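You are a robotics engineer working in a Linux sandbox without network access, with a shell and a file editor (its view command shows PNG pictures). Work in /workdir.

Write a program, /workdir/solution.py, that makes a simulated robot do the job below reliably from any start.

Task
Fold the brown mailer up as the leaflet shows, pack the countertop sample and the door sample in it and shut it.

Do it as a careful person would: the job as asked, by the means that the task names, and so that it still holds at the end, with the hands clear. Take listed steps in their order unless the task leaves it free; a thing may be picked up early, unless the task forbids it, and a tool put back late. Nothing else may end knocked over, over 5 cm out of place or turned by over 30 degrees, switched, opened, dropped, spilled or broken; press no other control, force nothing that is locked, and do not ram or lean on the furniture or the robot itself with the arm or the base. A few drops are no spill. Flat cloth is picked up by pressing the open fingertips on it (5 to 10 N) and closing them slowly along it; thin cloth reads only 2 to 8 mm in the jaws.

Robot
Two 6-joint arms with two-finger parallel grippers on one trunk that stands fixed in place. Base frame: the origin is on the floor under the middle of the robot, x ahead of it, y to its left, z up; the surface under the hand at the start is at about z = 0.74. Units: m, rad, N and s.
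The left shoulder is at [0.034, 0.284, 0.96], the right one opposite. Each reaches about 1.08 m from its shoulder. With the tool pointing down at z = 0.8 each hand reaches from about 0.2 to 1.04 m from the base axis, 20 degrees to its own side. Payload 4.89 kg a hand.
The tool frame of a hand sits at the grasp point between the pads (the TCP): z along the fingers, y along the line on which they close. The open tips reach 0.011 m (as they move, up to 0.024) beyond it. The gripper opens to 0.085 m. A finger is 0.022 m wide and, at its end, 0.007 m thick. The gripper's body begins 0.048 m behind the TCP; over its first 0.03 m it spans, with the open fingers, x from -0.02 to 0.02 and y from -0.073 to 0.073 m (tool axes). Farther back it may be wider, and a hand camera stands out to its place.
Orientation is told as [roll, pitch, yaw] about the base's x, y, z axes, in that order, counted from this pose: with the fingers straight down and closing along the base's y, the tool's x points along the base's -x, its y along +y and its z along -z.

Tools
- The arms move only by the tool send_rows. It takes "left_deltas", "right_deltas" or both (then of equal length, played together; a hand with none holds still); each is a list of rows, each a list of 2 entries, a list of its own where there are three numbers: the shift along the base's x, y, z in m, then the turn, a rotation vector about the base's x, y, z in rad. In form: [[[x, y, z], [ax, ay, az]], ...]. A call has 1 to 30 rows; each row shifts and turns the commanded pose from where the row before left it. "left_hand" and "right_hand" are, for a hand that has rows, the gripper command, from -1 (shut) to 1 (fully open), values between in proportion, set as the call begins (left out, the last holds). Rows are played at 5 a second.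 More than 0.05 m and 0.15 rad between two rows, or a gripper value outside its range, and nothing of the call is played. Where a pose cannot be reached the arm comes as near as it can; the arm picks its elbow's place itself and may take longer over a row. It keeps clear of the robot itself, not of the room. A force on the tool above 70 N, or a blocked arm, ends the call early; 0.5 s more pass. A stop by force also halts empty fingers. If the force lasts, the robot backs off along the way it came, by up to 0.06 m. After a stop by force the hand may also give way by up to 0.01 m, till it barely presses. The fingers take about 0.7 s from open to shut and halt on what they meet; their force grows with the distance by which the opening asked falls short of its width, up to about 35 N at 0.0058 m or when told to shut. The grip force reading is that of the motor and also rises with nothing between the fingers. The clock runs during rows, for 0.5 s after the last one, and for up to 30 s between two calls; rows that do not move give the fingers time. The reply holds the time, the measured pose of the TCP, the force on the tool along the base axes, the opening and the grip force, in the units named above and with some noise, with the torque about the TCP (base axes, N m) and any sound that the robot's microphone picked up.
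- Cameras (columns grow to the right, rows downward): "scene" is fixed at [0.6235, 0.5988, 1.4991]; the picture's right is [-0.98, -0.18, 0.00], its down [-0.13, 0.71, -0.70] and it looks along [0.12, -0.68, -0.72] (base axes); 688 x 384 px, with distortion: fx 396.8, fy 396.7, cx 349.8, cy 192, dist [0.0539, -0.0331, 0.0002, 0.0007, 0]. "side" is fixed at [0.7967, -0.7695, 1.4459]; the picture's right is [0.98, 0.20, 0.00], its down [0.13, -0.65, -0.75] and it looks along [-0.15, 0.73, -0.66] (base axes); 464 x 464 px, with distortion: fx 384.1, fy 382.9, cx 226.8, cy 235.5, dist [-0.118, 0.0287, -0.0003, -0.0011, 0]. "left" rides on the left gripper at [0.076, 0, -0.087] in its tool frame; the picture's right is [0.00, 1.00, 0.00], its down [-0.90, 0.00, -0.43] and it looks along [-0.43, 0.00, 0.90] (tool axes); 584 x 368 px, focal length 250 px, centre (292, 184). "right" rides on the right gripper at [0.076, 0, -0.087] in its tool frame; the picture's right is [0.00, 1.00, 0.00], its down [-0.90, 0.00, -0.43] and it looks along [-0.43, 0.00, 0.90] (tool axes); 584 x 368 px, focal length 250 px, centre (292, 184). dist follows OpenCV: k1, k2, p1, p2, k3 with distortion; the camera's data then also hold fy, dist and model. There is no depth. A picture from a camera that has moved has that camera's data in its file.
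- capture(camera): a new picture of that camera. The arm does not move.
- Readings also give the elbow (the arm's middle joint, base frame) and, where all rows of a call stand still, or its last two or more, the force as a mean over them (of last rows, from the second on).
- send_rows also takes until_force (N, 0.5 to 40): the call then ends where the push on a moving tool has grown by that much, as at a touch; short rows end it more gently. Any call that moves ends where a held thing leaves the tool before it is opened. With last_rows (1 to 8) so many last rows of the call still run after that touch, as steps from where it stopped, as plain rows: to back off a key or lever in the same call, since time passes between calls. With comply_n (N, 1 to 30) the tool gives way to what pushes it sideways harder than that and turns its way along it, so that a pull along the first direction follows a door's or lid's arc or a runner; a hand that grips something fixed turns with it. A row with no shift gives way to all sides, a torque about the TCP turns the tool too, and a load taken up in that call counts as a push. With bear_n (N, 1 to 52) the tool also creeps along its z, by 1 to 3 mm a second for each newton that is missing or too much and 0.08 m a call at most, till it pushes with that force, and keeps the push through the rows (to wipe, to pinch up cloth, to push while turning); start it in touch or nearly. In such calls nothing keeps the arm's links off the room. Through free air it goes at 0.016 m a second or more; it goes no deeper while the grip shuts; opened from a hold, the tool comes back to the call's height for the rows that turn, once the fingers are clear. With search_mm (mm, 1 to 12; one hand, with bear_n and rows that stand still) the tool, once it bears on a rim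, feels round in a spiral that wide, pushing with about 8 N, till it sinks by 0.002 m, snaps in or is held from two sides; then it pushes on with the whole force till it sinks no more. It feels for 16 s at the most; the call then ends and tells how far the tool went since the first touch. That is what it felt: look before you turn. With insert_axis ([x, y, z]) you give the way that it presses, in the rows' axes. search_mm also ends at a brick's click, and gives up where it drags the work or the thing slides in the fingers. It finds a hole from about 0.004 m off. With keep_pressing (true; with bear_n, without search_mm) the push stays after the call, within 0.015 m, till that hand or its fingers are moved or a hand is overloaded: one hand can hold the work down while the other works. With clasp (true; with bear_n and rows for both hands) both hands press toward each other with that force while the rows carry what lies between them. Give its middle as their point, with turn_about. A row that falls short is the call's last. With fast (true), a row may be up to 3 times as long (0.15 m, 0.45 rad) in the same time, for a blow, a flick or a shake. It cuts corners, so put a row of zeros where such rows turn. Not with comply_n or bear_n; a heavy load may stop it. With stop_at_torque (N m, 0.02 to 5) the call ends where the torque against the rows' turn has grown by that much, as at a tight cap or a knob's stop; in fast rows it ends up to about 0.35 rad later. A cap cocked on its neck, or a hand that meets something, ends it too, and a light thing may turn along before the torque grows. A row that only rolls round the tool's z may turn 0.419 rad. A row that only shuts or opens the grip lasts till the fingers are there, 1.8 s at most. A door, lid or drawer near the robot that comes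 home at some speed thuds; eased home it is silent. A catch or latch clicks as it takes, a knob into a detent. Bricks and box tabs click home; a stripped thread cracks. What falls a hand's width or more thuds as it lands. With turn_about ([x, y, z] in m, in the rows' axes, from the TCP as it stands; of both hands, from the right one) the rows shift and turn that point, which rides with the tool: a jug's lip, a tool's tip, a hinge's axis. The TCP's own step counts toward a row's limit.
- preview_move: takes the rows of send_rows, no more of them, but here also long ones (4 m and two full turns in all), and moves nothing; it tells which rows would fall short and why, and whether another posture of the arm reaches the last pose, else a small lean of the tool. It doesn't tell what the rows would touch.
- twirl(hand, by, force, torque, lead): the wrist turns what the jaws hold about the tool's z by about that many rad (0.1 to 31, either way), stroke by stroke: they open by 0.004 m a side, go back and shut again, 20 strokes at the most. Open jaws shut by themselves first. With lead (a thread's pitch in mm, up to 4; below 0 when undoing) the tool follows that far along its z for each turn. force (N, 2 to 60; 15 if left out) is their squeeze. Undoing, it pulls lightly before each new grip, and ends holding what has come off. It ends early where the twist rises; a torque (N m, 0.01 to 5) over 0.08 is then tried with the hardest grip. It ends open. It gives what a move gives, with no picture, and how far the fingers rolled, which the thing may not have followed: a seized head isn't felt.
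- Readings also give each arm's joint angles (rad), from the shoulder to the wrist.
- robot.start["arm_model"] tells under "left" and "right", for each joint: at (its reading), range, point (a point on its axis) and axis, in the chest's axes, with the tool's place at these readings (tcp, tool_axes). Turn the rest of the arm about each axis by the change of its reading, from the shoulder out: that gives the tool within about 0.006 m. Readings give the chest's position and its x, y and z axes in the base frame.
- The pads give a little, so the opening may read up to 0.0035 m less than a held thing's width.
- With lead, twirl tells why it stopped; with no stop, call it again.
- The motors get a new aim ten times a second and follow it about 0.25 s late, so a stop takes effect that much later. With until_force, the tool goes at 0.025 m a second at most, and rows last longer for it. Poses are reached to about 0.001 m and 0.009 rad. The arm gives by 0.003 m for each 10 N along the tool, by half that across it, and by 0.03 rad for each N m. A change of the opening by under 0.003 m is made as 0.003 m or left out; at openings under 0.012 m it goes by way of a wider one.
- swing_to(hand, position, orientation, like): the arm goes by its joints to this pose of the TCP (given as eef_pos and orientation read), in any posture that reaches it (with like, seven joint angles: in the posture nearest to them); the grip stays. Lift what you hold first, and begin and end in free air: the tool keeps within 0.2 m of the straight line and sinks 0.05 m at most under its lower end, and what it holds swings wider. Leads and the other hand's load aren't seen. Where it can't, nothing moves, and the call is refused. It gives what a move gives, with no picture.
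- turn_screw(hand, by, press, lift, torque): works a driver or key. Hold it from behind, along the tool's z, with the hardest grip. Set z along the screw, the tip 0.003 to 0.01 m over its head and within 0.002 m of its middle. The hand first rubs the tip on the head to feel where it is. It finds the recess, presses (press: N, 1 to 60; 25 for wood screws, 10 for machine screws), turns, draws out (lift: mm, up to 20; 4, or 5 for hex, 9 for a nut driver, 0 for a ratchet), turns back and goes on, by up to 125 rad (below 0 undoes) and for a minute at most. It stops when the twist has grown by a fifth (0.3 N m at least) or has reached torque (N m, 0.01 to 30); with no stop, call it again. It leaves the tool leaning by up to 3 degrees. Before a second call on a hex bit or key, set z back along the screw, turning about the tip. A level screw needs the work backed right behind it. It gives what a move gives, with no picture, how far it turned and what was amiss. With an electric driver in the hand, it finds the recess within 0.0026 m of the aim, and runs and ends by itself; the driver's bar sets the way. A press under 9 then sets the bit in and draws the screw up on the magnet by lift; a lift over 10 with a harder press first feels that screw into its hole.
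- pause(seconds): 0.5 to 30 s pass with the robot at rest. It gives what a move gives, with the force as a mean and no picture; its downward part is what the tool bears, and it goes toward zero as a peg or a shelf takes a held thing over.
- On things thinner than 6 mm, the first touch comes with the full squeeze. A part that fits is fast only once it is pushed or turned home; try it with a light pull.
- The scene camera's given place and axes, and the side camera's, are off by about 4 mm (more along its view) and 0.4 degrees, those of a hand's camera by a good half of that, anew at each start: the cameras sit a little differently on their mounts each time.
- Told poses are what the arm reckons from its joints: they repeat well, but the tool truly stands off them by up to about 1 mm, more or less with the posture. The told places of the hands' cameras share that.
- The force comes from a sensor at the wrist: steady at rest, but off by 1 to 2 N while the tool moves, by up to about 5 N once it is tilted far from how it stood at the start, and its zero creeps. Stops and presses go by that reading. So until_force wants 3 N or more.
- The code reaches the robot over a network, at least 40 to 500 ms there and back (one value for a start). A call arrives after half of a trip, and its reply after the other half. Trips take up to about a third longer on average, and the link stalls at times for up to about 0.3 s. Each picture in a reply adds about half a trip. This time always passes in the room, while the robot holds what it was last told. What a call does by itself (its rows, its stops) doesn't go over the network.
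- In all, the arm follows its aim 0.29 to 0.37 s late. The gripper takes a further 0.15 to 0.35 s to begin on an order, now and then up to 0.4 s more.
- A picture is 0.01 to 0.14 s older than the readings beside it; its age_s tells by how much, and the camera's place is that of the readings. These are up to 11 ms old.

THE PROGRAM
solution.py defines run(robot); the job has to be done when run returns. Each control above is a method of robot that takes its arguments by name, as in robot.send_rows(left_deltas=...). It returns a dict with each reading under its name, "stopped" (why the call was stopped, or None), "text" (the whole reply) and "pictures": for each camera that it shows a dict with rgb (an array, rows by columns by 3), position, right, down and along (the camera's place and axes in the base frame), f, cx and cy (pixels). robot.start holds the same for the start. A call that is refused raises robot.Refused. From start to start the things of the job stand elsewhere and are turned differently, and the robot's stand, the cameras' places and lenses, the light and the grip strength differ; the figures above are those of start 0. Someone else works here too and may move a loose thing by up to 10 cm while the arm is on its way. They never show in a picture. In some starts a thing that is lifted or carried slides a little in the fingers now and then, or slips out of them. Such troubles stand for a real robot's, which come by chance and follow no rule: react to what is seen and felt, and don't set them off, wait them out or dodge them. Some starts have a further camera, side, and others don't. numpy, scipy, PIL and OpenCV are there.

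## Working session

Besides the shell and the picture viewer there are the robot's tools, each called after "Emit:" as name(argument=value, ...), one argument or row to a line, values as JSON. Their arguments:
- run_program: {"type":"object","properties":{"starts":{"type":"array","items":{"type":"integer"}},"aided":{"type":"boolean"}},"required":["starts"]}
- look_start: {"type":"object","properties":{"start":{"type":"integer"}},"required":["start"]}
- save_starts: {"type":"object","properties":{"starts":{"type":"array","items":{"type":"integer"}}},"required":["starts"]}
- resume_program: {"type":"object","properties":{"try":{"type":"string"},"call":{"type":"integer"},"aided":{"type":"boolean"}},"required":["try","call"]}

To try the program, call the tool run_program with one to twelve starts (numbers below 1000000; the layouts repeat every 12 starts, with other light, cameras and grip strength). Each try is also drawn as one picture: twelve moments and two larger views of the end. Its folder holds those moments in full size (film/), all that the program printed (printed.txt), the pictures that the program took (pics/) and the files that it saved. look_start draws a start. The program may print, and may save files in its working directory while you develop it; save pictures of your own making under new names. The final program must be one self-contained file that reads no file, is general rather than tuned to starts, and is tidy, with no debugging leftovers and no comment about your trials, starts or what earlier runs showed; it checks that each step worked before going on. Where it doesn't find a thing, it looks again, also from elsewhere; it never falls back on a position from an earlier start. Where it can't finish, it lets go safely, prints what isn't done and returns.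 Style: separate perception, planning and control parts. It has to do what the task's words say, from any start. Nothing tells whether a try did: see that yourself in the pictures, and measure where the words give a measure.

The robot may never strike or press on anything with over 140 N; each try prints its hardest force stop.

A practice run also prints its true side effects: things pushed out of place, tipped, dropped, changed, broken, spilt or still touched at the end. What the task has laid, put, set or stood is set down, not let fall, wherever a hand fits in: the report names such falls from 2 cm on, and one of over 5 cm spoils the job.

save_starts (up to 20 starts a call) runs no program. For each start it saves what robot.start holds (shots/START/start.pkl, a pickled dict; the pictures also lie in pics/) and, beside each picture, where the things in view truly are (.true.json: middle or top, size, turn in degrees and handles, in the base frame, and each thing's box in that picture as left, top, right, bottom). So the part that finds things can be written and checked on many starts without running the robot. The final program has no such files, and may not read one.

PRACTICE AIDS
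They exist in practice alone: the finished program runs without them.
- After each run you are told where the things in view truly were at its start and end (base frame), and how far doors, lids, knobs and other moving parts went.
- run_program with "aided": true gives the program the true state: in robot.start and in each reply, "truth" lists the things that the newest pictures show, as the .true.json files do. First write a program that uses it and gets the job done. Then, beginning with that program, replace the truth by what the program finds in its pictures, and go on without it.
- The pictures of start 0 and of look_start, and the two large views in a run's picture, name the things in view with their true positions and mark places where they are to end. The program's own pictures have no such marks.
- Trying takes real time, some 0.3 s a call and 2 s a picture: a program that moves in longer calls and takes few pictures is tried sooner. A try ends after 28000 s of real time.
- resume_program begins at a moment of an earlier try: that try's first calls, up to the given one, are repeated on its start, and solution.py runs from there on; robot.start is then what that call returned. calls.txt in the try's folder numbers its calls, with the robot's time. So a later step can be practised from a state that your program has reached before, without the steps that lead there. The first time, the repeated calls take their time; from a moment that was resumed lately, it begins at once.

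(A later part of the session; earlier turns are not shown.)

```bash
cd /workdir && cat runs/038_start3/log.txt | cut -c1-170
```

```text
== 0 find the mailer from call 0
1 2s find_blank: l [540 250 340] F[0 -1 0] o85 r [540 -190 340] F[0 0 -1] o85 |
4 6s survey: l [720 345 310] F[-1 0 1] o85 r [720 -76 310] F[0 0 0] o85 | white@[856 410 773 -88 0]
7 12s survey: l [720 304 310] F[0 1 -1] o85 r [720 -36 310] F[0 0 1] o85 |
10 16s survey: l [605 258 256] F[0 -2 3] o85 r [604 10 256] F[0 -1 0] o85 | white@[595 410 773 -92 0]
13 19s survey: l [735 205 39] F[0 -1 0] o0 r [735 -6 39] F[0 0 1] o0 |
14 22s survey: l [735 204 28] F[1 0 2] o0 | STOP stopped in row 7 (left hand): the force on the tool changed
15 24s survey: r [735 -6 27] F[0 0 2] o0 | STOP stopped in row 7 (right hand): the force on the tool changed
16 25s survey: l [735 205 58] F[0 0 0] o0 |
17 27s survey: r [735 -6 56] F[0 0 0] o0 |
   box [727.6  86.2 740.1] 49.84982104094705 edge [522.   86.2 740.1] 0.0 {'left': np.float64(0.5), 'right': np.float64(-0.5)} {'door sample': (array([ 709. , -302.3]), 4
== 1 lay the blank at the table's edge from call 17
18 31s stand_aside: l [91 296 290] F[0 0 0] o0 |
19 33s pick: r [-203 -170 137] F[0 0 0] o85 |
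21 35s pick: r [-201 -196 100] F[0 0 1] o85 |
22 36s take: r [-201 -195 56] F[0 0 1] o63 |
23 38s take: r [-201 -195 30] F[1 0 0] o63 | teal@[682 410 773 -84 0]
24 40s take: r [-201 -195 30] F[0 1 1] o50 |
25 42s take: r [-201 -195 44] F[0 0 -2] o50 | countertop@[752 -197 763 -36 0]
26 46s park: r [-216 -307 62] F[0 0 -2] o50 | countertop@[823 -271 781 90 0] teal@[769 410 773 -96 0]
27 47s check_hold: r [-216 -307 62] F[0 0 -2] o50 |
!! held [ 2.3 -0.  -1.4] [-0.   1.3  0. ] 0.85
29 50s set_down: r [-216 -307 31] F[0 0 -2] o50 | countertop@[823 -271 750 90 0]
30 52s set_down: r [-216 -307 31] F[0 0 1] o58 |
31 53s set_down: r [-216 -307 70] F[0 0 -1] o58 |
32 55s park: r [-216 -306 160] F[0 0 0] o58 |
33 58s look: l [74 176 256] F[-3 -1 3] o85 r [-114 16 255] F[1 -1 0] o85 |
   LOOK 0.1s [727.1  86.4] 49.8 
   err [-0.3  0.9] -0.2 
36 61s slide_blank: l [81 166 85] F[0 0 0] o0 r [-79 -166 82] F[0 0 0] o0 | teal@[682 410 773 -84 0]
37 63s slide_blank: l [80 166 40] F[0 -1 1] o0 r [-79 -166 39] F[0 1 1] o0 |
38 64s slide_blank: l [80 166 26] F[0 1 0] o0 r [-79 -166 24] F[1 0 0] o0 |
39 66s slide_blank: l [74 160 25] F[1 1 0] o0 r [-73 -160 24] F[-1 -1 2] o0 |
40 73s slide_blank: l [8 131 25] F[1 0 0] o0 r [-305 -29 24] F[2 -1 4] o0 | brown@[595 7 742 -77 0]
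41 75s slide_blank: l [-20 111 25] F[1 0 0] o0 r [-359 18 22] F[0 0 0] o0 | brown@[558 -17 742 -89 0]
42 77s slide_blank: l [-17 111 25] F[0 -1 0] o0 r [-363 18 22] F[0 -1 0] o0 |
43 78s slide_blank: l [-16 111 85] F[0 0 -1] o0 r [-364 19 83] F[-1 0 0] o0 |
44 80s look: l [-66 124 256] F[0 -3 2] o85 r [-64 -122 255] F[1 0 0] o85 |
   LOOK 0.1s [557.2 -17.5] 0.8 
   err [-0.8 -0.5] -0.2 
47 83s slide_blank: l [80 166 84] F[0 -1 0] o0 r [82 -165 83] F[0 0 0] o0 |
48 84s slide_blank: l [80 166 40] F[-1 0 0] o0 r [82 -165 39] F[1 0 1] o0 |
49 86s slide_blank: l [80 166 26] F[0 -1 0] o0 r [82 -165 24] F[0 0 1] o0 |
50 88s slide_blank: l [74 160 25] F[0 0 0] o0 r [76 -159 24] F[2 -1 4] o0 |
51 89s slide_blank: l [64 159 25] F[1 0 1] o0 r [61 -160 24] F[2 0 3] o0 | brown@[546 -17 742 -90 0]
52 91s slide_blank: l [66 162 25] F[-1 0 0] o0 r [63 -162 24] F[-1 2 4] o0 |
53 92s slide_blank: l [67 162 84] F[0 0 0] o0 r [64 -163 82] F[0 0 0] o0 |
54 94s look: l [-66 124 256] F[0 -2 2] o85 r [-64 -123 254] F[1 -1 0] o85 |
   LOOK 0.1s [544.9 -16.7] 0.2 
   err [-1.1  0.3] 0.2 
== 2 raise the front and back wall from call 56
57 98s raise_back: l [268 132 53] F[1 -5 3] o0 r [-113 -9 23] F[1 0 0] o85 |
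58 101s raise_back: r [-113 -9 -13] F[1 0 2] o85 | brown@[543 -17 749 -90 18]
59 103s raise_back: l [265 76 58] F[0 -5 3] o0 |
60 106s raise_back: r [-113 -10 30] F[1 0 0] o85 | brown@[543 -17 748 -90 15]
61 107s raise_back: r [-11 -9 45] F[1 0 0] o85 |
62 109s raise_back: r [-11 -9 21] F[2 0 4] o85 |
63 111s raise_back: r [-10 -9 17] F[3 -5 35] o86 | Bw=14 lid=10 brown@[543 -17 741 -90 0]
64 113s raise_back: r [-10 -9 17] F[1 -1 35] o86 |
65 118s raise_back: l [-48 74 190] F[0 -5 4] o0 | Bw=118 flap=3
66 121s raise_back: l [217 74 148] F[0 -5 4] o0 | Bw=55 lid=1
67 123s raise_back: l [216 204 189] F[0 -5 2] o0 |
68 125s raise_back: r [-11 -11 51] F[1 0 -1] o85 |
69 128s look: l [-66 124 255] F[0 -2 2] o85 r [-66 -123 255] F[1 -1 0] o85 |
   LOOK 0.3s [541.9 -17.5] 0.2 Bw=56
   err [-1.1 -0.5] 0.2 
72 132s raise_front: l [24 47 45] F[-1 -1 0] o80 r [-168 -56 67] F[1 1 1] o0 |
73 134s raise_front: l [23 47 19] F[0 0 1] o80 |
74 137s raise_front: l [23 46 13] F[-7 3 35] o87 |
75 139s raise_front: l [23 46 13] F[-3 2 33] o87 |
76 141s raise_front: l [23 48 13] F[-1 1 33] o87 |
77 144s raise_front: r [-141 -62 -1] F[1 0 0] o0 |
78 147s raise_front: r [-82 -62 71] F[-3 1 -1] o0 | Fw=86 brown@[547 -18 741 -88 0]
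79 150s raise_front: r [-123 -62 35] F[1 0 1] o0 | Fw=43
80 152s raise_front: r [-138 -82 105] F[1 0 0] o0 |
81 154s raise_front: l [20 48 21] F[1 0 0] o78 | brown@[544 -18 741 -88 0] STOP stopped in row 4 (left hand): the held thing left the tool;
82 155s raise_front: l [24 47 37] F[0 0 -1] o81 |
83 157s raise_front: l [9 87 117] F[0 0 0] o81 |
84 159s look: l [-65 123 254] F[0 -3 2] o85 r [-66 -124 255] F[1 0 0] o85 |
   LOOK 0.3s [542.8 -18.6] 1.8 Fw=44 Bw=54
   err [-1.2 -0.5] -0.2 
87 163s crease_wall: l [20 233 175] F[-1 -3 2] o0 r [12 -195 106] F[0 0 1] o76 |
88 165s crease_wall: r [11 -195 20] F[1 0 0] o76 |
89 168s crease_wall: r [12 -195 16] F[-4 3 34] o81 |
90 169s crease_wall: r [11 -195 16] F[-4 0 33] o81 |
91 171s crease_wall: r [11 -195 16] F[-3 2 35] o82 |
92 172s crease_wall: r [10 -195 16] F[-2 -1 34] o82 |
93 176s crease_wall: l [122 51 37] F[0 -2 0] o0 | Bw=58
94 178s crease_wall: l [34 42 67] F[3 -1 2] o0 | Bw=134 brown@[542 -18 741 -88 0]
95 181s crease_wall: l [26 42 58] F[5 -1 24] o0 | Bw=146 LBe=-18 RBe=-18
96 183s crease_wall: l [23 42 52] F[6 -2 31] o0 | Bw=153 LBe=-40 RBe=-40
97 186s crease_wall: l [43 43 57] F[0 -1 3] o0 | Bw=136 LBe=-19 RBe=-19
98 188s crease_wall: l [106 51 53] F[0 -2 0] o0 | Bw=84
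99 192s crease_wall: l [20 233 173] F[-1 -3 2] o0 |
100 194s crease_wall: r [7 -194 26] F[1 0 0] o67 | STOP stopped in row 4 (right hand): the held thing left the tool;
101 195s crease_wall: r [10 -195 41] F[1 0 0] o76 |
102 196s crease_wall: r [-11 -195 151] F[0 0 0] o76 |
103 201s look: l [-61 128 253] F[0 -2 3] o85 r [-69 -119 254] F[2 -1 0] o85 |
   LOOK 0.4s [540.7 -18. ] 2.2 Fw=43 Bw=86 LBe=-18 RBe=-19
   err [-1.3  0. ] 0.2 
106 205s crease_wall: l [11 195 105] F[0 -1 2] o76 r [-134 -88 156] F[1 0 0] o0 |
107 207s crease_wall: l [11 195 19] F[-2 -3 6] o76 |
108 209s crease_wall: l [12 195 17] F[-5 -2 35] o82 |
109 211s crease_wall: l [12 195 17] F[-5 -4 35] o82 |
110 212s crease_wall: l [11 195 17] F[-3 -2 34] o82 |
111 214s crease_wall: l [11 195 17] F[-2 -3 34] o82 |
112 216s crease_wall: r [-123 20 38] F[1 0 0] o0 |
113 218s crease_wall: r [-37 20 62] F[-2 1 0] o0 | Fw=133 brown@[545 -18 742 -87 0]
114 220s crease_wall: r [-28 20 52] F[-9 -3 18] o0 | Fw=146 LFe=-17 RFe=-17
115 223s crease_wall: r [-24 20 47] F[-13 -7 25] o0 | Fw=152 LFe=-36 RFe=-36
116 224s crease_wall: r [-46 20 58] F[0 0 0] o0 | Fw=129 LFe=-16 RFe=-16
117 226s crease_wall: r [-105 21 63] F[1 0 0] o0 | Fw=85
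118 228s crease_wall: r [-134 -88 156] F[1 0 0] o0 |
119 230s crease_wall: l [9 195 27] F[-1 -1 1] o68 | STOP stopped in row 4 (left hand): the held thing left the tool;
120 231s crease_wall: l [11 195 42] F[-1 -1 1] o76 |
121 233s crease_wall: l [-10 195 151] F[-1 -1 1] o76 |
122 236s look: l [-61 128 255] F[-1 -3 2] o85 r [-70 -118 254] F[0 -1 0] o85 |
   LOOK 0.4s [544.  -17.5] 2.9 Fw=84 Bw=85 LBe=-18 LFe=-16 RBe=-18 RFe=-16
   err [0.  0.5] -0.1 
== 3 fold the right ears from call 124
125 240s pin_base: l [-25 70 165] F[0 0 0] o34 r [-15 -205 132] F[1 0 0] o0 |
126 242s pin_base: l [-5 32 65] F[0 -1 1] o34 |
127 243s pin_base: l [0 33 29] F[-1 0 1] o34 |
128 246s pin_base: l [0 32 27] F[-8 3 36] o36 |
129 247s pin_base: l [0 32 27] F[-2 2 34] o36 |
130 249s pin_base: l [0 33 28] F[0 2 34] o36 |
131 251s fold_ear: r [105 -128 38] F[1 0 0] o0 |
132 256s fold_ear: r [42 -71 44] F[0 0 0] o0 | Bw=75 RBe=166
133 259s fold_ear: r [26 -175 71] F[1 0 0] o0 | RBe=87
134 261s fold_ear: r [-106 -128 39] F[1 0 0] o0 |
135 266s fold_ear: r [-44 -71 43] F[2 0 0] o0 | Fw=73 RFe=169
136 269s fold_ear: r [-27 -175 70] F[1 0 0] o0 | RFe=88
137 271s unpin_base: l [-3 34 37] F[-1 0 0] o33 | STOP stopped in row 4 (left hand): the held thing left the tool;
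138 272s unpin_base: l [0 33 52] F[0 0 1] o33 |
139 274s unpin_base: l [-25 142 173] F[0 0 0] o33 |
140 276s look: l [-58 130 255] F[0 -3 2] o85 r [-72 -116 254] F[1 0 0] o85 |
   LOOK 0.8s [543.  -17.9] 3.0 Fw=74 Bw=75 LBe=-18 LFe=-16 RBe=86 RFe=89
   err [-1.   0.2] -0.0 
== 4 fold the left ears from call 142
143 280s pin_base: l [-15 206 134] F[-1 -3 3] o0 r [-24 -69 164] F[0 0 1] o34 |
144 282s pin_base: r [-5 -32 64] F[1 0 0] o34 |
145 283s pin_base: r [0 -32 28] F[0 1 1] o34 |
146 285s pin_base: r [0 -31 27] F[-5 -4 36] o36 |
147 287s pin_base: r [0 -31 27] F[-3 -2 34] o35 |
148 288s pin_base: r [0 -32 27] F[-1 -1 36] o36 |
149 290s pin_base: r [0 -32 27] F[1 0 35] o36 |
150 292s fold_ear: l [108 130 33] F[0 -3 3] o0 |
151 297s fold_ear: l [49 72 47] F[-2 -3 3] o0 | Bw=68 LBe=168
152 300s fold_ear: l [32 176 77] F[-2 -3 3] o0 | LBe=88
153 302s fold_ear: l [-108 130 31] F[0 -4 3] o0 |
154 307s fold_ear: l [-50 72 47] F[0 -3 4] o0 | Fw=68 LFe=172
155 310s fold_ear: l [-34 176 78] F[-1 -4 2] o0 | LFe=90
156 313s straighten_back: l [154 123 117] F[-1 -3 2] o0 |
157 315s straighten_back: l [105 123 141] F[-1 -3 1] o0 | Bw=81
158 316s straighten_back: l [82 122 144] F[0 -3 1] o0 | Bw=91
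159 319s straighten_back: l [110 197 139] F[-1 -3 2] o0 | Bw=85
160 322s straighten_front: l [-111 60 57] F[-1 -3 2] o0 |
161 323s straighten_front: l [-95 60 69] F[-1 -3 3] o0 | Fw=77
162 325s straighten_front: l [-84 60 72] F[-2 -3 3] o0 | Fw=88
163 326s straighten_front: l [-111 180 95] F[-1 -3 2] o0 | Fw=86
164 328s unpin_base: r [-3 -34 35] F[0 0 0] o42 | brown@[543 -19 741 -87 0] STOP stopped in row 4 (right hand): the held thing left the tool;
165 330s unpin_base: r [0 -32 52] F[1 0 1] o34 |
166 332s unpin_base: r [-25 -142 172] F[1 0 0] o34 |
167 334s look: l [-58 130 256] F[0 -3 3] o85 r [-71 -117 255] F[1 -1 0] o85 |
   LOOK 0.9s [542.8 -18.8] 2.7 Fw=86 Bw=86 LBe=88 LFe=91 RBe=87 RFe=88
   err [-0.2  0.2] -0.3 
== 5 roll the left side from call 169
170 337s stand_aside: l [30 259 290] F[0 -1 0] o85 |
171 341s slide_box: r [-70 0 110] F[1 0 1] o36 |
172 342s slide_box: r [-66 0 55] F[0 0 1] o36 |
173 344s pinch_card: r [-66 0 55] F[0 1 1] o3 |
174 345s slide_box: r [-64 5 55] F[0 -1 1] o3 | Bw=83 brown@[544 -17 742 -90 0]
175 347s slide_box: r [-64 5 55] F[0 -1 0] o24 |
176 349s slide_box: r [-70 5 144] F[1 1 0] o24 |
177 353s look: l [-66 124 255] F[0 -2 3] o85 r [-66 -123 254] F[1 0 0] o85 |
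   LOOK 0.2s [543.8 -17.5] -0.0 Fw=86 Bw=84 LBe=88 LFe=91 RBe=87 RFe=88
   err [-0.2 -0.5] -0.0 
180 356s pin_base: l [-15 206 134] F[0 -3 2] o0 r [-25 -68 164] F[1 0 1] o34 |
181 358s pin_base: r [-5 -32 64] F[1 0 0] o34 |
182 359s pin_base: r [0 -32 28] F[1 0 1] o34 |
183 361s pin_base: r [0 -32 26] F[-6 -5 36] o36 |
184 364s pin_base: r [0 -32 26] F[0 0 34] o36 |
185 366s roll_side: l [-58 277 82] F[0 -5 3] o46 |
186 367s roll_side: l [-58 276 -38] F[0 -4 4] o46 |
187 369s roll_side: l [-57 241 -39] F[0 -4 3] o46 |
188 372s roll_side: l [-3 134 94] F[-1 -4 4] o46 | Low=83 Lwt=5 Liw=5
189 375s roll_side: l [-3 96 90] F[-3 3 14] o48 | LBe=94 LFe=96 Low=91 Lwt=54 Liw=8
190 377s unpin_base: r [-2 -33 36] F[1 0 1] o34 | Lwt=60 Liw=10 STOP stopped in row 4 (right hand): the held thing left the tool;
191 378s unpin_base: r [0 -32 51] F[0 0 0] o34 |
192 380s unpin_base: r [-25 -142 171] F[1 1 0] o34 | LBe=91 LFe=93
193 383s roll_side: l [-3 82 56] F[0 -1 4] o46 | LFe=90 Lwt=88 Liw=44 brown@[545 -19 741 -90 0]
194 384s roll_side: l [0 79 48] F[0 0 3] o46 | Lwt=91 Liw=49
195 386s roll_side: l [1 82 33] F[0 0 3] o37 | Bw=85 Lwt=95 Liw=60
196 388s roll_side: l [1 87 32] F[1 0 2] o26 | Lwt=87 Liw=77 brown@[545 -17 741 -90 0]
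197 391s roll_side: l [0 94 33] F[0 -1 0] o9 | Lwt=70 Liw=110 brown@[545 -19 742 -90 0]
198 394s roll_side: l [0 93 31] F[-8 4 31] o9 | Lwt=77 Liw=103
199 396s roll_side: l [0 93 31] F[0 -1 1] o28 | Liw=100
200 397s roll_side: l [0 93 109] F[0 0 1] o28 |
201 399s seat_tabs: l [4 94 119] F[0 1 0] o0 |
202 401s seat_tabs: l [5 93 96] F[-1 0 1] o0 |
203 403s seat_tabs: l [5 92 92] F[-3 0 20] o0 | Fw=88 Bw=88 Lwt=85 Liw=94 heard: click, click
204 405s seat_tabs: l [4 93 119] F[0 0 0] o0 |
205 407s look: l [-64 124 255] F[0 -2 3] o85 r [-65 -124 255] F[1 -1 0] o85 |
   LOOK 1.6s [545.2 -18.5] -0.1 Fw=87 Bw=89 LBe=98 LFe=98 Low=90 Lwt=86 Liw=81 RBe=87 RFe=86
   err [ 0.2 -0.5] -0.1 LBe=98(90) LFe=98(90) Liw=81(94)
== 6 roll the right side from call 207
208 411s pin_base: l [-23 70 166] F[1 -1 2] o34 r [-15 -206 133] F[1 -1 0] o0 |
209 413s pin_base: l [-3 33 66] F[1 -1 2] o34 |
210 414s pin_base: l [2 33 29] F[0 -1 0] o34 |
211 417s pin_base: l [2 32 27] F[-5 1 34] o36 |
212 419s pin_base: l [2 32 27] F[-2 1 34] o36 |
213 420s pin_base: l [2 33 27] F[0 0 35] o36 |
214 422s roll_side: r [-58 -278 81] F[2 0 0] o46 |
215 424s roll_side: r [-59 -277 -39] F[2 0 -1] o46 |
216 426s roll_side: r [-58 -242 -39] F[2 0 0] o46 |
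217 428s roll_side: r [-3 -135 93] F[2 -1 -1] o46 | Row=83 Rwt=5 Riw=5
218 432s roll_side: r [-3 -97 89] F[0 -5 11] o47 | RBe=90 Row=90 Rwt=54 Riw=9
219 433s unpin_base: l [-1 34 37] F[0 0 0] o33 | Rwt=60 STOP stopped in row 4 (left hand): the held thing left the tool;
220 435s unpin_base: l [2 33 52] F[0 0 0] o33 |
221 437s unpin_base: l [-24 142 172] F[0 -1 0] o33 |
222 440s roll_side: r [-3 -83 56] F[1 0 3] o46 | Rwt=100 Riw=30
223 441s roll_side: r [0 -80 47] F[0 1 3] o46 | Riw=40
224 443s roll_side: r [0 -83 32] F[1 -1 4] o34 | Riw=57
225 445s roll_side: r [0 -88 32] F[-1 1 5] o26 | Rwt=88 Riw=76
226 448s roll_side: r [0 -94 32] F[0 0 1] o9 | Rwt=71 Riw=109 brown@[545 -17 742 -90 0]
227 451s roll_side: r [0 -94 31] F[-7 -3 29] o9 | Rwt=78 Riw=102
228 454s roll_side: r [0 -94 31] F[0 0 1] o28 | Riw=100
229 455s roll_side: r [-1 -94 109] F[0 0 1] o28 |
230 457s seat_tabs: r [5 -93 119] F[0 0 1] o0 |
231 458s seat_tabs: r [5 -93 96] F[0 0 1] o0 |
232 461s seat_tabs: r [5 -92 91] F[-5 0 19] o0 | Rwt=88 Riw=91 heard: click, click
233 463s seat_tabs: r [5 -93 120] F[0 0 1] o0 |
234 465s look: l [-65 124 255] F[0 -3 2] o85 r [-65 -124 255] F[1 0 0] o85 |
   LOOK 1.2s [545.5 -17.6] 0.0 Fw=89 Bw=90 LBe=89 LFe=89 Low=90 Lwt=86 Liw=94 RBe=98 RFe=91 Row=90 Rwt=89 Riw=91
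   err [0.5 0.4] 0.0 RBe=98(90)
== 7 slide the box onto the table from call 236
237 468s stand_aside: l [15 260 290] F[1 0 0] o85 |
238 472s slide_box: r [-64 0 112] F[1 0 1] o36 |
239 474s slide_box: r [-62 0 56] F[0 0 0] o36 |
240 476s pinch_card: r [-63 0 56] F[0 0 0] o3 |
241 478s slide_box: r [41 0 56] F[0 0 1] o3 | brown@[649 -18 742 -90 0]
242 480s slide_box: r [41 0 56] F[0 0 0] o24 |
243 481s slide_box: r [41 0 146] F[0 0 1] o24 |
244 485s look: l [-66 123 255] F[-1 -3 3] o85 r [-65 -123 255] F[1 0 0] o85 |
   LOOK 0.2s [648.6 -18.5] 0.0 Fw=89 Bw=90 LBe=90 LFe=89 Low=89 Lwt=86 Liw=94 RBe=89 RFe=90 Row=90 Rwt=88 Riw=92
   err [-0.4 -0.5] 0.0 
== 8 pack the samples from call 246
247 488s stand_aside: l [-89 259 290] F[0 0 0] o85 |
248 492s pick: r [172 -283 137] F[0 0 0] o85 |
250 494s pick: r [173 -257 100] F[0 -1 1] o85 |
251 495s take: r [173 -257 56] F[0 -1 1] o63 |
252 498s take: r [173 -257 30] F[0 0 1] o63 |
253 500s take: r [173 -257 31] F[1 1 1] o50 |
254 501s take: r [173 -257 45] F[0 0 -2] o50 | countertop@[822 -271 764 90 0]
255 505s put_in: r [-15 -214 63] F[0 0 -2] o50 | countertop@[637 -233 782 0 0]
256 506s check_hold: r [-15 -214 64] F[1 -1 -2] o50 |
!! held [-0.  -0.  -2.4] [ 0.   0.6 -0. ] 0.72
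258 510s put_in: r [-1 22 113] F[0 0 -1] o50 | countertop@[652 4 832 1 0]
259 511s check_hold: r [-1 22 113] F[0 0 -1] o50 |
!! held [-0.9 -0.  -1.1] [ 0.   1.5 -0. ] 0.74
261 513s put_in: r [-1 22 112] F[0 -1 -1] o50 |
262 517s set_down: r [-1 22 35] F[1 0 -1] o50 | countertop@[652 4 754 0 0]
263 519s set_down: r [-1 22 34] F[0 0 0] o58 | countertop@[652 4 752 1 0]
264 520s set_down: r [-1 22 75] F[0 0 0] o58 |
265 522s push_aside: r [-6 -22 76] F[0 0 1] o0 |
266 523s push_aside: r [-6 -22 36] F[0 -1 1] o0 |
267 525s push_aside: r [-6 20 36] F[0 -2 2] o0 | countertop@[655 38 752 -6 0]
268 527s push_aside: r [-21 10 125] F[-1 -1 1] o0 |
269 529s look: l [-66 124 255] F[-1 -2 3] o85 r [-66 -123 257] F[1 -1 0] o85 |
   LOOK 0.2s [648.3 -17.7] 0.1 Fw=90 Bw=90 LBe=89 LFe=89 Low=89 Lwt=85 Liw=94 RBe=89 RFe=89 Row=90 Rwt=88 Riw=91
   err [-0.7 -0.7] 0.1 
272 532s stand_aside: l [-87 260 290] F[0 0 -1] o85 |
273 534s pick: r [31 -286 138] F[0 0 1] o85 |
275 536s pick: r [56 -285 102] F[0 -1 1] o85 |
276 538s take: r [57 -285 57] F[0 0 1] o63 |
277 540s take: r [57 -285 32] F[0 0 1] o63 |
278 543s take: r [57 -285 32] F[0 0 1] o50 |
279 544s take: r [57 -285 46] F[0 0 0] o50 | door@[710 -303 763 4 0]
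280 546s put_in: r [-15 -215 64] F[0 -1 0] o50 | door@[638 -233 781 0 0]
281 548s check_hold: r [-15 -215 64] F[0 -1 0] o50 |
!! held [-0.9  0.  -2.6] [-0.   0.5  0. ] 0.82
283 551s put_in: r [-2 -23 114] F[0 0 0] o50 | door@[650 -40 832 0 0]
284 552s check_hold: r [-1 -23 114] F[0 0 0] o50 |
!! held [-0.2  0.  -3.1] [-0.   0.8  0. ] 0.83
286 554s put_in: r [-1 -23 112] F[0 0 0] o50 | door@[651 -41 830 0 0]
287 558s set_down: r [-1 -23 36] F[0 0 1] o50 | door@[651 -41 753 0 0]
288 560s set_down: r [-1 -23 36] F[-1 0 1] o58 |
289 561s set_down: r [-1 -23 75] F[0 0 1] o58 |
290 562s put_in: r [-17 -23 146] F[0 0 1] o58 |
291 564s look: l [-65 124 255] F[-1 -2 4] o85 r [-66 -123 257] F[1 0 0] o85 |
   LOOK 0.2s [648.3 -17.6] 0.0 Fw=90 Bw=90 LBe=89 LFe=89 Low=89 Lwt=85 Liw=94 RBe=89 RFe=90 Row=90 Rwt=88 Riw=92
   err [-0.7 -0.6] 0.0 
== 9 shut the lid from call 293
294 567s look: l [-132 115 299] F[-1 -2 3] o85 r [-132 -115 302] F[1 0 0] o85 |
   LOOK 0.5s [648.4 -16.8] -0.0 Fw=90 Bw=89 lid=2 LBe=89 LFe=90 Lwg=2 Low=90 Lwt=86 Liw=95 RBe=89 RFe=90 Row=89 Rwt=88 Riw=92
   err [-0.6  0.2] -0.0 
297 572s crease_flap: l [-11 106 109] F[-1 -3 2] o0 r [59 -19 293] F[-1 0 0] o40 |
298 573s crease_flap: l [-11 106 95] F[-1 -2 2] o0 |
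299 575s crease_flap: l [-11 106 90] F[-3 -1 11] o0 |
300 577s crease_flap: l [-11 106 90] F[-3 -1 12] o0 |
301 578s crease_flap: l [-11 107 90] F[0 -1 10] o0 |
302 580s crease_flap: r [60 -19 228] F[0 0 0] o40 |
303 582s pinch_card: r [60 -19 228] F[0 0 1] o3 | flap=0
304 585s crease_flap: r [21 -20 192] F[0 2 0] o3 | flap=82 door@[653 -41 753 1 0]
305 587s crease_flap: r [33 -20 216] F[1 -1 2] o3 | flap=45 brown@[651 -17 741 -89 0]
306 589s crease_flap: r [32 -20 217] F[1 0 0] o25 | flap=40
307 591s crease_flap: r [-10 -20 259] F[1 0 0] o25 |
308 593s crease_flap: l [-12 107 125] F[-1 -3 2] o0 |
309 596s look: l [-131 115 299] F[0 -3 3] o85 r [-133 -115 302] F[1 0 0] o85 |
   LOOK 0.4s [649.7 -17.7] 0.4 Fw=90 Bw=90 flap=42 LBe=90 LFe=90 Low=89 Lwt=86 Liw=95 RBe=90 RFe=90 Row=89 Rwt=88 Riw=92
   err [-1.3 -0.6] -0.6 
312 601s fold_wings: l [-31 157 233] F[-1 -2 3] o40 r [-31 -155 235] F[0 0 1] o40 |
313 603s fold_wings: l [59 156 211] F[-1 -2 3] o40 r [60 -155 213] F[0 -1 0] o40 |
314 604s fold_wings: l [61 131 159] F[-1 -2 4] o40 r [60 -129 161] F[0 0 1] o40 |
315 606s pinch_card: l [60 131 159] F[-2 -3 3] o3 r [60 -129 161] F[0 0 1] o3 | brown@[649 -17 741 -90 0] door@[651 -40 752 0 0]
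316 610s fold_wings: l [18 86 158] F[1 1 1] o3 r [16 -84 161] F[0 -2 1] o3 | Lwg=93 Rwg=91 brown@[650 -15 742 -91 0]
317 612s fold_wings: l [-33 86 101] F[3 1 1] o3 r [-35 -84 104] F[2 -3 2] o3 | brown@[652 -17 741 -90 0]
318 614s leave_wing: r [-35 -85 103] F[2 0 -1] o18 | Rwg=88
319 615s leave_wing: r [-82 -85 120] F[2 0 -1] o18 | lid=43
320 617s leave_wing: r [-83 -186 130] F[1 1 0] o18 |
321 621s tuck_flap: r [-2 -24 183] F[-1 0 1] o82 | Bw=91
322 623s tuck_flap: r [-18 -24 147] F[0 0 2] o82 | flap=46
323 624s leave_wing: l [-33 87 101] F[2 -1 0] o18 | Lwg=88
324 626s leave_wing: l [-81 87 118] F[3 -1 0] o18 |
325 627s leave_wing: l [-81 187 128] F[2 -1 0] o18 |
326 632s tuck_flap: l [108 12 41] F[-1 -3 2] o0 |
327 634s tuck_flap: l [85 12 41] F[0 -4 2] o0 |
328 636s tuck_flap: r [-21 -24 142] F[-1 1 3] o78 | lid=45 flap=58 door@[649 -41 752 0 0]
329 637s tuck_flap: r [-23 -24 137] F[-1 0 3] o72 | lid=48 flap=69
330 639s tuck_flap: r [-23 -24 133] F[-3 -2 4] o66 | lid=50 flap=81 brown@[654 -17 741 -90 0] door@[651 -40 752 0 0]
331 641s tuck_flap: r [-25 -24 129] F[-3 0 2] o57 | lid=52 flap=93 STOP stopped in row 4 (right hand): the held thing left the tool;
332 643s tuck_flap: r [-23 -25 126] F[-3 2 4] o57 | flap=98
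333 644s tuck_flap: r [-20 -25 126] F[-3 0 3] o51 | flap=110
334 646s tuck_flap: r [-25 -25 118] F[0 1 4] o51 | lid=58
335 648s tuck_flap: r [-29 -25 110] F[0 1 4] o51 | lid=63
336 650s tuck_flap: r [-32 -25 103] F[3 -1 4] o47 | lid=68 flap=116
337 651s tuck_flap: r [-33 -25 102] F[1 0 0] o74 | flap=104
338 653s tuck_flap: r [-38 -25 162] F[1 0 0] o74 |
339 655s tuck_flap: l [109 217 132] F[-1 -3 2] o0 |
340 659s look: l [-63 125 256] F[0 -2 3] o85 r [-66 -124 255] F[1 1 0] o85 |
   LOOK 1.4s [652.7 -17.9] 0.6 Fw=89 Bw=91 lid=68 flap=102 LBe=90 LFe=89 Lwg=116 Low=89 Lwt=85 Liw=94 RBe=90 RFe=90 Rwg=115 Row=90 Rwt=88 Riw=91
   err [-1.3 -0.9] -0.4 Lwg=116(89) Rwg=115(89)
343 663s stand_aside: l [-89 261 291] F[-1 0 0] o85 |
344 665s press_lid: r [-29 0 191] F[0 0 1] o0 |
345 666s press_lid: r [-29 0 141] F[0 0 1] o0 |
346 670s press_lid: r [-42 0 99] F[1 1 3] o0 | lid=86 flap=94
347 672s press_lid: r [-42 0 89] F[0 -1 10] o0 | lid=91 flap=88
348 674s press_lid: r [-42 0 124] F[0 1 0] o0 |
349 677s look: l [-63 124 255] F[0 -2 2] o85 r [-66 -123 254] F[1 0 0] o85 |
   LOOK 0.5s [652.8 -17.4] 0.6 Fw=87 Bw=91 lid=90 flap=121 LBe=90 LFe=90 Lwg=89 Low=89 Lwt=85 Liw=94 RBe=89 RFe=90 Rwg=89 Row=89 Rwt=88 Riw=91
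   err [-1.2 -0.4] -0.4 flap=121(89)
!! The mailer is folded, packed and shut.
```

```bash
cd /workdir && grep -n -B8 -A6 "not in the fingers\|left the tool.*park\|park.*left the tool" runs/037_start2/log.txt | cut -c1-190 | head -40; echo; grep -h "held \[" runs/038_*/log.txt; echo; sed -n '/== 1/,/== 2/p' runs/038_start1/log.txt | grep -v "pick\|take\|set_down\|check_hold\|err" | cut -c1-170 | head -70
```

```text
49-   err [-45.8   0.3] -3.2 
50-57 100s stand_aside: l [-11 261 290] F[-1 0 0] o85 |
51-58 103s pick: r [-1 -306 138] F[0 0 0] o85 |
52-60 104s pick: r [17 -289 100] F[0 0 0] o85 |
53-61 106s take: r [17 -290 57] F[0 0 0] o63 |
54-62 109s take: r [18 -290 31] F[0 0 0] o63 |
55-63 111s take: r [18 -290 31] F[0 0 0] o50 |
56-64 113s take: r [17 -290 63] F[0 0 -1] o50 | door@[640 -217 781 45 0]
57:65 114s park: r [-13 -301 63] F[0 0 0] o26 | door@[621 -219 749 33 0] STOP stopped in row 5 (right hand): the held thing left the tool;
58:!! lay the blank out: the sample is not in the fingers
59-!! Stopped: 1.0023529411764707 is not a number from -1 to 1.
60-!! Not done: lay the blank at the table's edge; raise the front and back wall; fold the right ears; fold the left ears; roll the left side; roll the right side; slide the box onto the tab

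!! held [ 2. -0. -2.] [ 0.   0.6 -0. ] 0.81
!! held [ 1.9 -0.  -2.4] [ 0.  -0.1 -0. ] 1.0
!! held [ 2.5 -0.  -1.8] [ 0.  0. -0.] 0.91
!! held [ 3.1  0.  -4.5] [-0.  -0.6  0. ] 0.88
!! held [ 1.4  0.  -1.8] [ 0.   1.1 -0. ] 0.88
!! held [-0.9 -0.  -3.5] [-0.  -0.6  0. ] 0.84
!! held [-3.7 -0.  -0.9] [ 0.   1.5 -0. ] 0.77
!! held [ 2.   0.  -0.9] [ 0.  2. -0.] 0.71
!! held [ 0.3 -0.  -0.8] [-0.   1.4  0. ] 0.75
!! held [ 2.3 -0.  -1.4] [-0.   1.3  0. ] 0.85
!! held [-0.  -0.  -2.4] [ 0.   0.6 -0. ] 0.72
!! held [-0.9 -0.  -1.1] [ 0.   1.5 -0. ] 0.74
!! held [-0.9  0.  -2.6] [-0.   0.5  0. ] 0.82
!! held [-0.2  0.  -3.1] [-0.   0.8  0. ] 0.83
!! held [ 2.6  0.  -2.4] [-0.  -0.2  0. ] 0.79
!! held [ 7.2 -0.  -2.2] [ 0.   0.2 -0. ] 1.0
!! held [ 1.4  0.  -3.5] [-0.  -0.2  0. ] 0.98
!! held [ 1.2  0.  -3.5] [-0.  -0.1  0. ] 0.91
!! held [ 2.  -0.  -3.3] [ 0.  -0.3 -0. ] 1.0
!! held [ 1.6 -0.  -2.9] [-0.   0.2  0. ] 1.0

== 1 lay the blank at the table's edge from call 17
18 29s stand_aside: l [305 -72 290] F[0 0 0] o0 |
26 44s park: r [-298 215 44] F[0 1 -2] o50 | countertop@[812 -125 763 180 0]
!! held [ 2. -0. -2.] [ 0.   0.6 -0. ] 0.81
32 51s park: r [-298 215 160] F[0 0 -1] o59 |
33 54s look: l [237 -5 255] F[-2 0 1] o85 r [69 178 255] F[1 2 -1] o85 |
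   LOOK 0.1s [734.1 235.5] 137.0 
36 56s stand_aside: l [304 -72 291] F[-1 0 0] o85 |
44 69s park: r [-378 119 44] F[1 1 -1] o50 | door@[930 -106 763 90 0]
!! held [ 1.9 -0.  -2.4] [ 0.  -0.1 -0. ] 1.0
50 76s park: r [-378 119 160] F[1 1 -1] o58 |
51 79s look: l [237 -5 256] F[-1 0 0] o85 r [68 177 255] F[0 1 -1] o85 |
   LOOK 0.1s [734.2 235.9] 137.1 
54 82s slide_blank: l [79 -166 84] F[0 0 1] o0 r [-81 167 83] F[0 0 0] o0 |
55 83s slide_blank: l [80 -166 39] F[0 0 0] o0 r [-81 167 38] F[0 0 0] o0 |
56 85s slide_blank: l [80 -165 25] F[0 0 0] o0 r [-81 167 25] F[0 0 0] o0 |
57 86s slide_blank: l [74 -160 24] F[0 -1 2] o0 r [-76 161 24] F[-3 2 5] o0 |
58 93s slide_blank: l [-116 -14 24] F[2 -1 4] o0 r [46 301 23] F[0 0 0] o0 | brown@[663 107 742 -5 0]
59 96s slide_blank: l [-160 64 24] F[1 -2 3] o0 r [123 275 23] F[0 0 0] o0 | brown@[634 98 742 -31 0]
60 98s slide_blank: l [-163 61 24] F[1 2 3] o0 r [126 279 23] F[0 0 0] o0 |
61 99s slide_blank: l [-163 60 83] F[0 0 0] o0 r [125 279 83] F[0 0 -1] o0 |
62 103s look: l [102 171 254] F[0 -2 1] o85 r [-111 44 254] F[-1 2 -1] o85 |
   LOOK 0.1s [633.2  98.6] 58.9 
65 105s stand_aside: l [185 196 289] F[0 0 0] o85 |
73 118s park: r [-103 -265 43] F[0 1 -3] o50 | countertop@[810 -123 764 -135 0]
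!! held [ 2.5 -0.  -1.8] [ 0.  0. -0.] 0.91
79 125s park: r [-104 -264 159] F[-1 0 -1] o58 |
80 128s look: l [102 171 254] F[0 -2 0] o85 r [-111 45 254] F[-1 1 -1] o85 |
   LOOK 0.1s [633.4  98.5] 58.9 
83 131s slide_blank: l [81 166 82] F[1 0 1] o0 r [-81 -165 82] F[0 0 0] o0 |
84 132s slide_blank: l [81 166 39] F[1 0 0] o0 r [-81 -165 38] F[0 0 0] o0 |
85 134s slide_blank: l [81 166 24] F[0 0 0] o0 r [-81 -165 24] F[0 0 0] o0 |
86 135s slide_blank: l [74 160 22] F[1 0 0] o0 r [-76 -160 24] F[-2 -2 3] o0 |
87 139s slide_blank: l [150 134 24] F[-1 0 1] o0 r [-136 -73 24] F[-1 1 2] o0 | brown@[608 120 742 -60 0] STOP stopped in row 15 (left hand): the force on the tool passed
!! lay the blank out: the arm was stopped: stopped in row 15 (left hand): the force on the tool passed its limit at 70 N (the readings are from after the stop); the comma
88 141s back_away: l [152 134 24] F[3 1 1] o14 r [-137 -74 25] F[-3 -2 1] o15 | brown@[610 119 742 -60 0]
89 142s back_away: l [151 134 49] F[3 1 -1] o14 r [-137 -74 49] F[-2 -2 -1] o14 | LBe=9 RFe=8 brown@[609 119 757 -60 3]
90 144s back_away: l [150 134 109] F[0 -1 0] o14 r [-136 -73 109] F[0 0 -1] o14 | LBe=1 RFe=0 brown@[608 122 742 -61 0]
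91 145s back_away: l [150 133 200] F[0 0 0] o14 r [-135 -73 200] F[-1 0 -1] o14 |
92 147s look: l [102 172 255] F[-1 -2 1] o85 r [-109 45 255] F[-2 1 -1] o85 |
   LOOK 1.1s [607.4 122.8] 29.1 
95 151s slide_blank: l [-81 166 83] F[0 0 0] o0 r [82 -166 82] F[0 0 0] o0 |
96 152s slide_blank: l [-81 165 39] F[0 0 1] o0 r [81 -165 39] F[0 0 0] o0 |
97 154s slide_blank: l [-81 165 24] F[1 0 0] o0 r [81 -165 25] F[0 0 0] o0 |
98 155s slide_blank: l [-75 159 23] F[0 0 0] o0 r [76 -159 24] F[1 -2 3] o0 |
99 159s slide_blank: l [22 203 23] F[0 0 0] o0 r [-1 -148 24] F[3 -2 6] o0 | brown@[604 150 741 -89 0]
100 160s slide_blank: l [22 207 23] F[0 0 0] o0 r [-1 -150 24] F[0 4 7] o0 |
101 161s slide_blank: l [21 207 83] F[0 0 0] o0 r [0 -152 82] F[0 0 -1] o0 |
102 163s look: l [-65 123 255] F[1 -1 1] o85 r [-65 -122 255] F[-2 0 -1] o85 |
   LOOK 0.1s [603.  150.8] 0.7 
105 166s slide_blank: l [80 166 82] F[1 0 0] o0 r [81 -164 82] F[0 0 0] o0 |
106 168s slide_blank: l [80 166 39] F[0 -1 0] o0 r [81 -164 39] F[0 0 0] o0 |
107 169s slide_blank: l [80 165 25] F[0 0 0] o0 r [81 -164 24] F[0 0 0] o0 |
108 171s slide_blank: l [75 160 24] F[2 3 4] o0 r [76 -159 24] F[2 -2 4] o0 |
109 172s slide_blank: l [68 159 24] F[2 0 4] o0 r [63 -159 24] F[3 0 4] o0 | brown@[595 151 742 -90 0]
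110 173s slide_blank: l [69 161 24] F[-2 -1 6] o0 r [64 -161 24] F[-2 2 5] o0 |
111 174s slide_blank: l [69 162 82] F[0 0 0] o0 r [66 -162 82] F[0 0 -1] o0 |
112 177s look: l [-66 124 254] F[1 -1 0] o85 r [-65 -122 255] F[-2 0 -1] o85 |
   LOOK 0.1s [594.  151.3] -0.0 
== 2 raise the front and back wall from call 114
```

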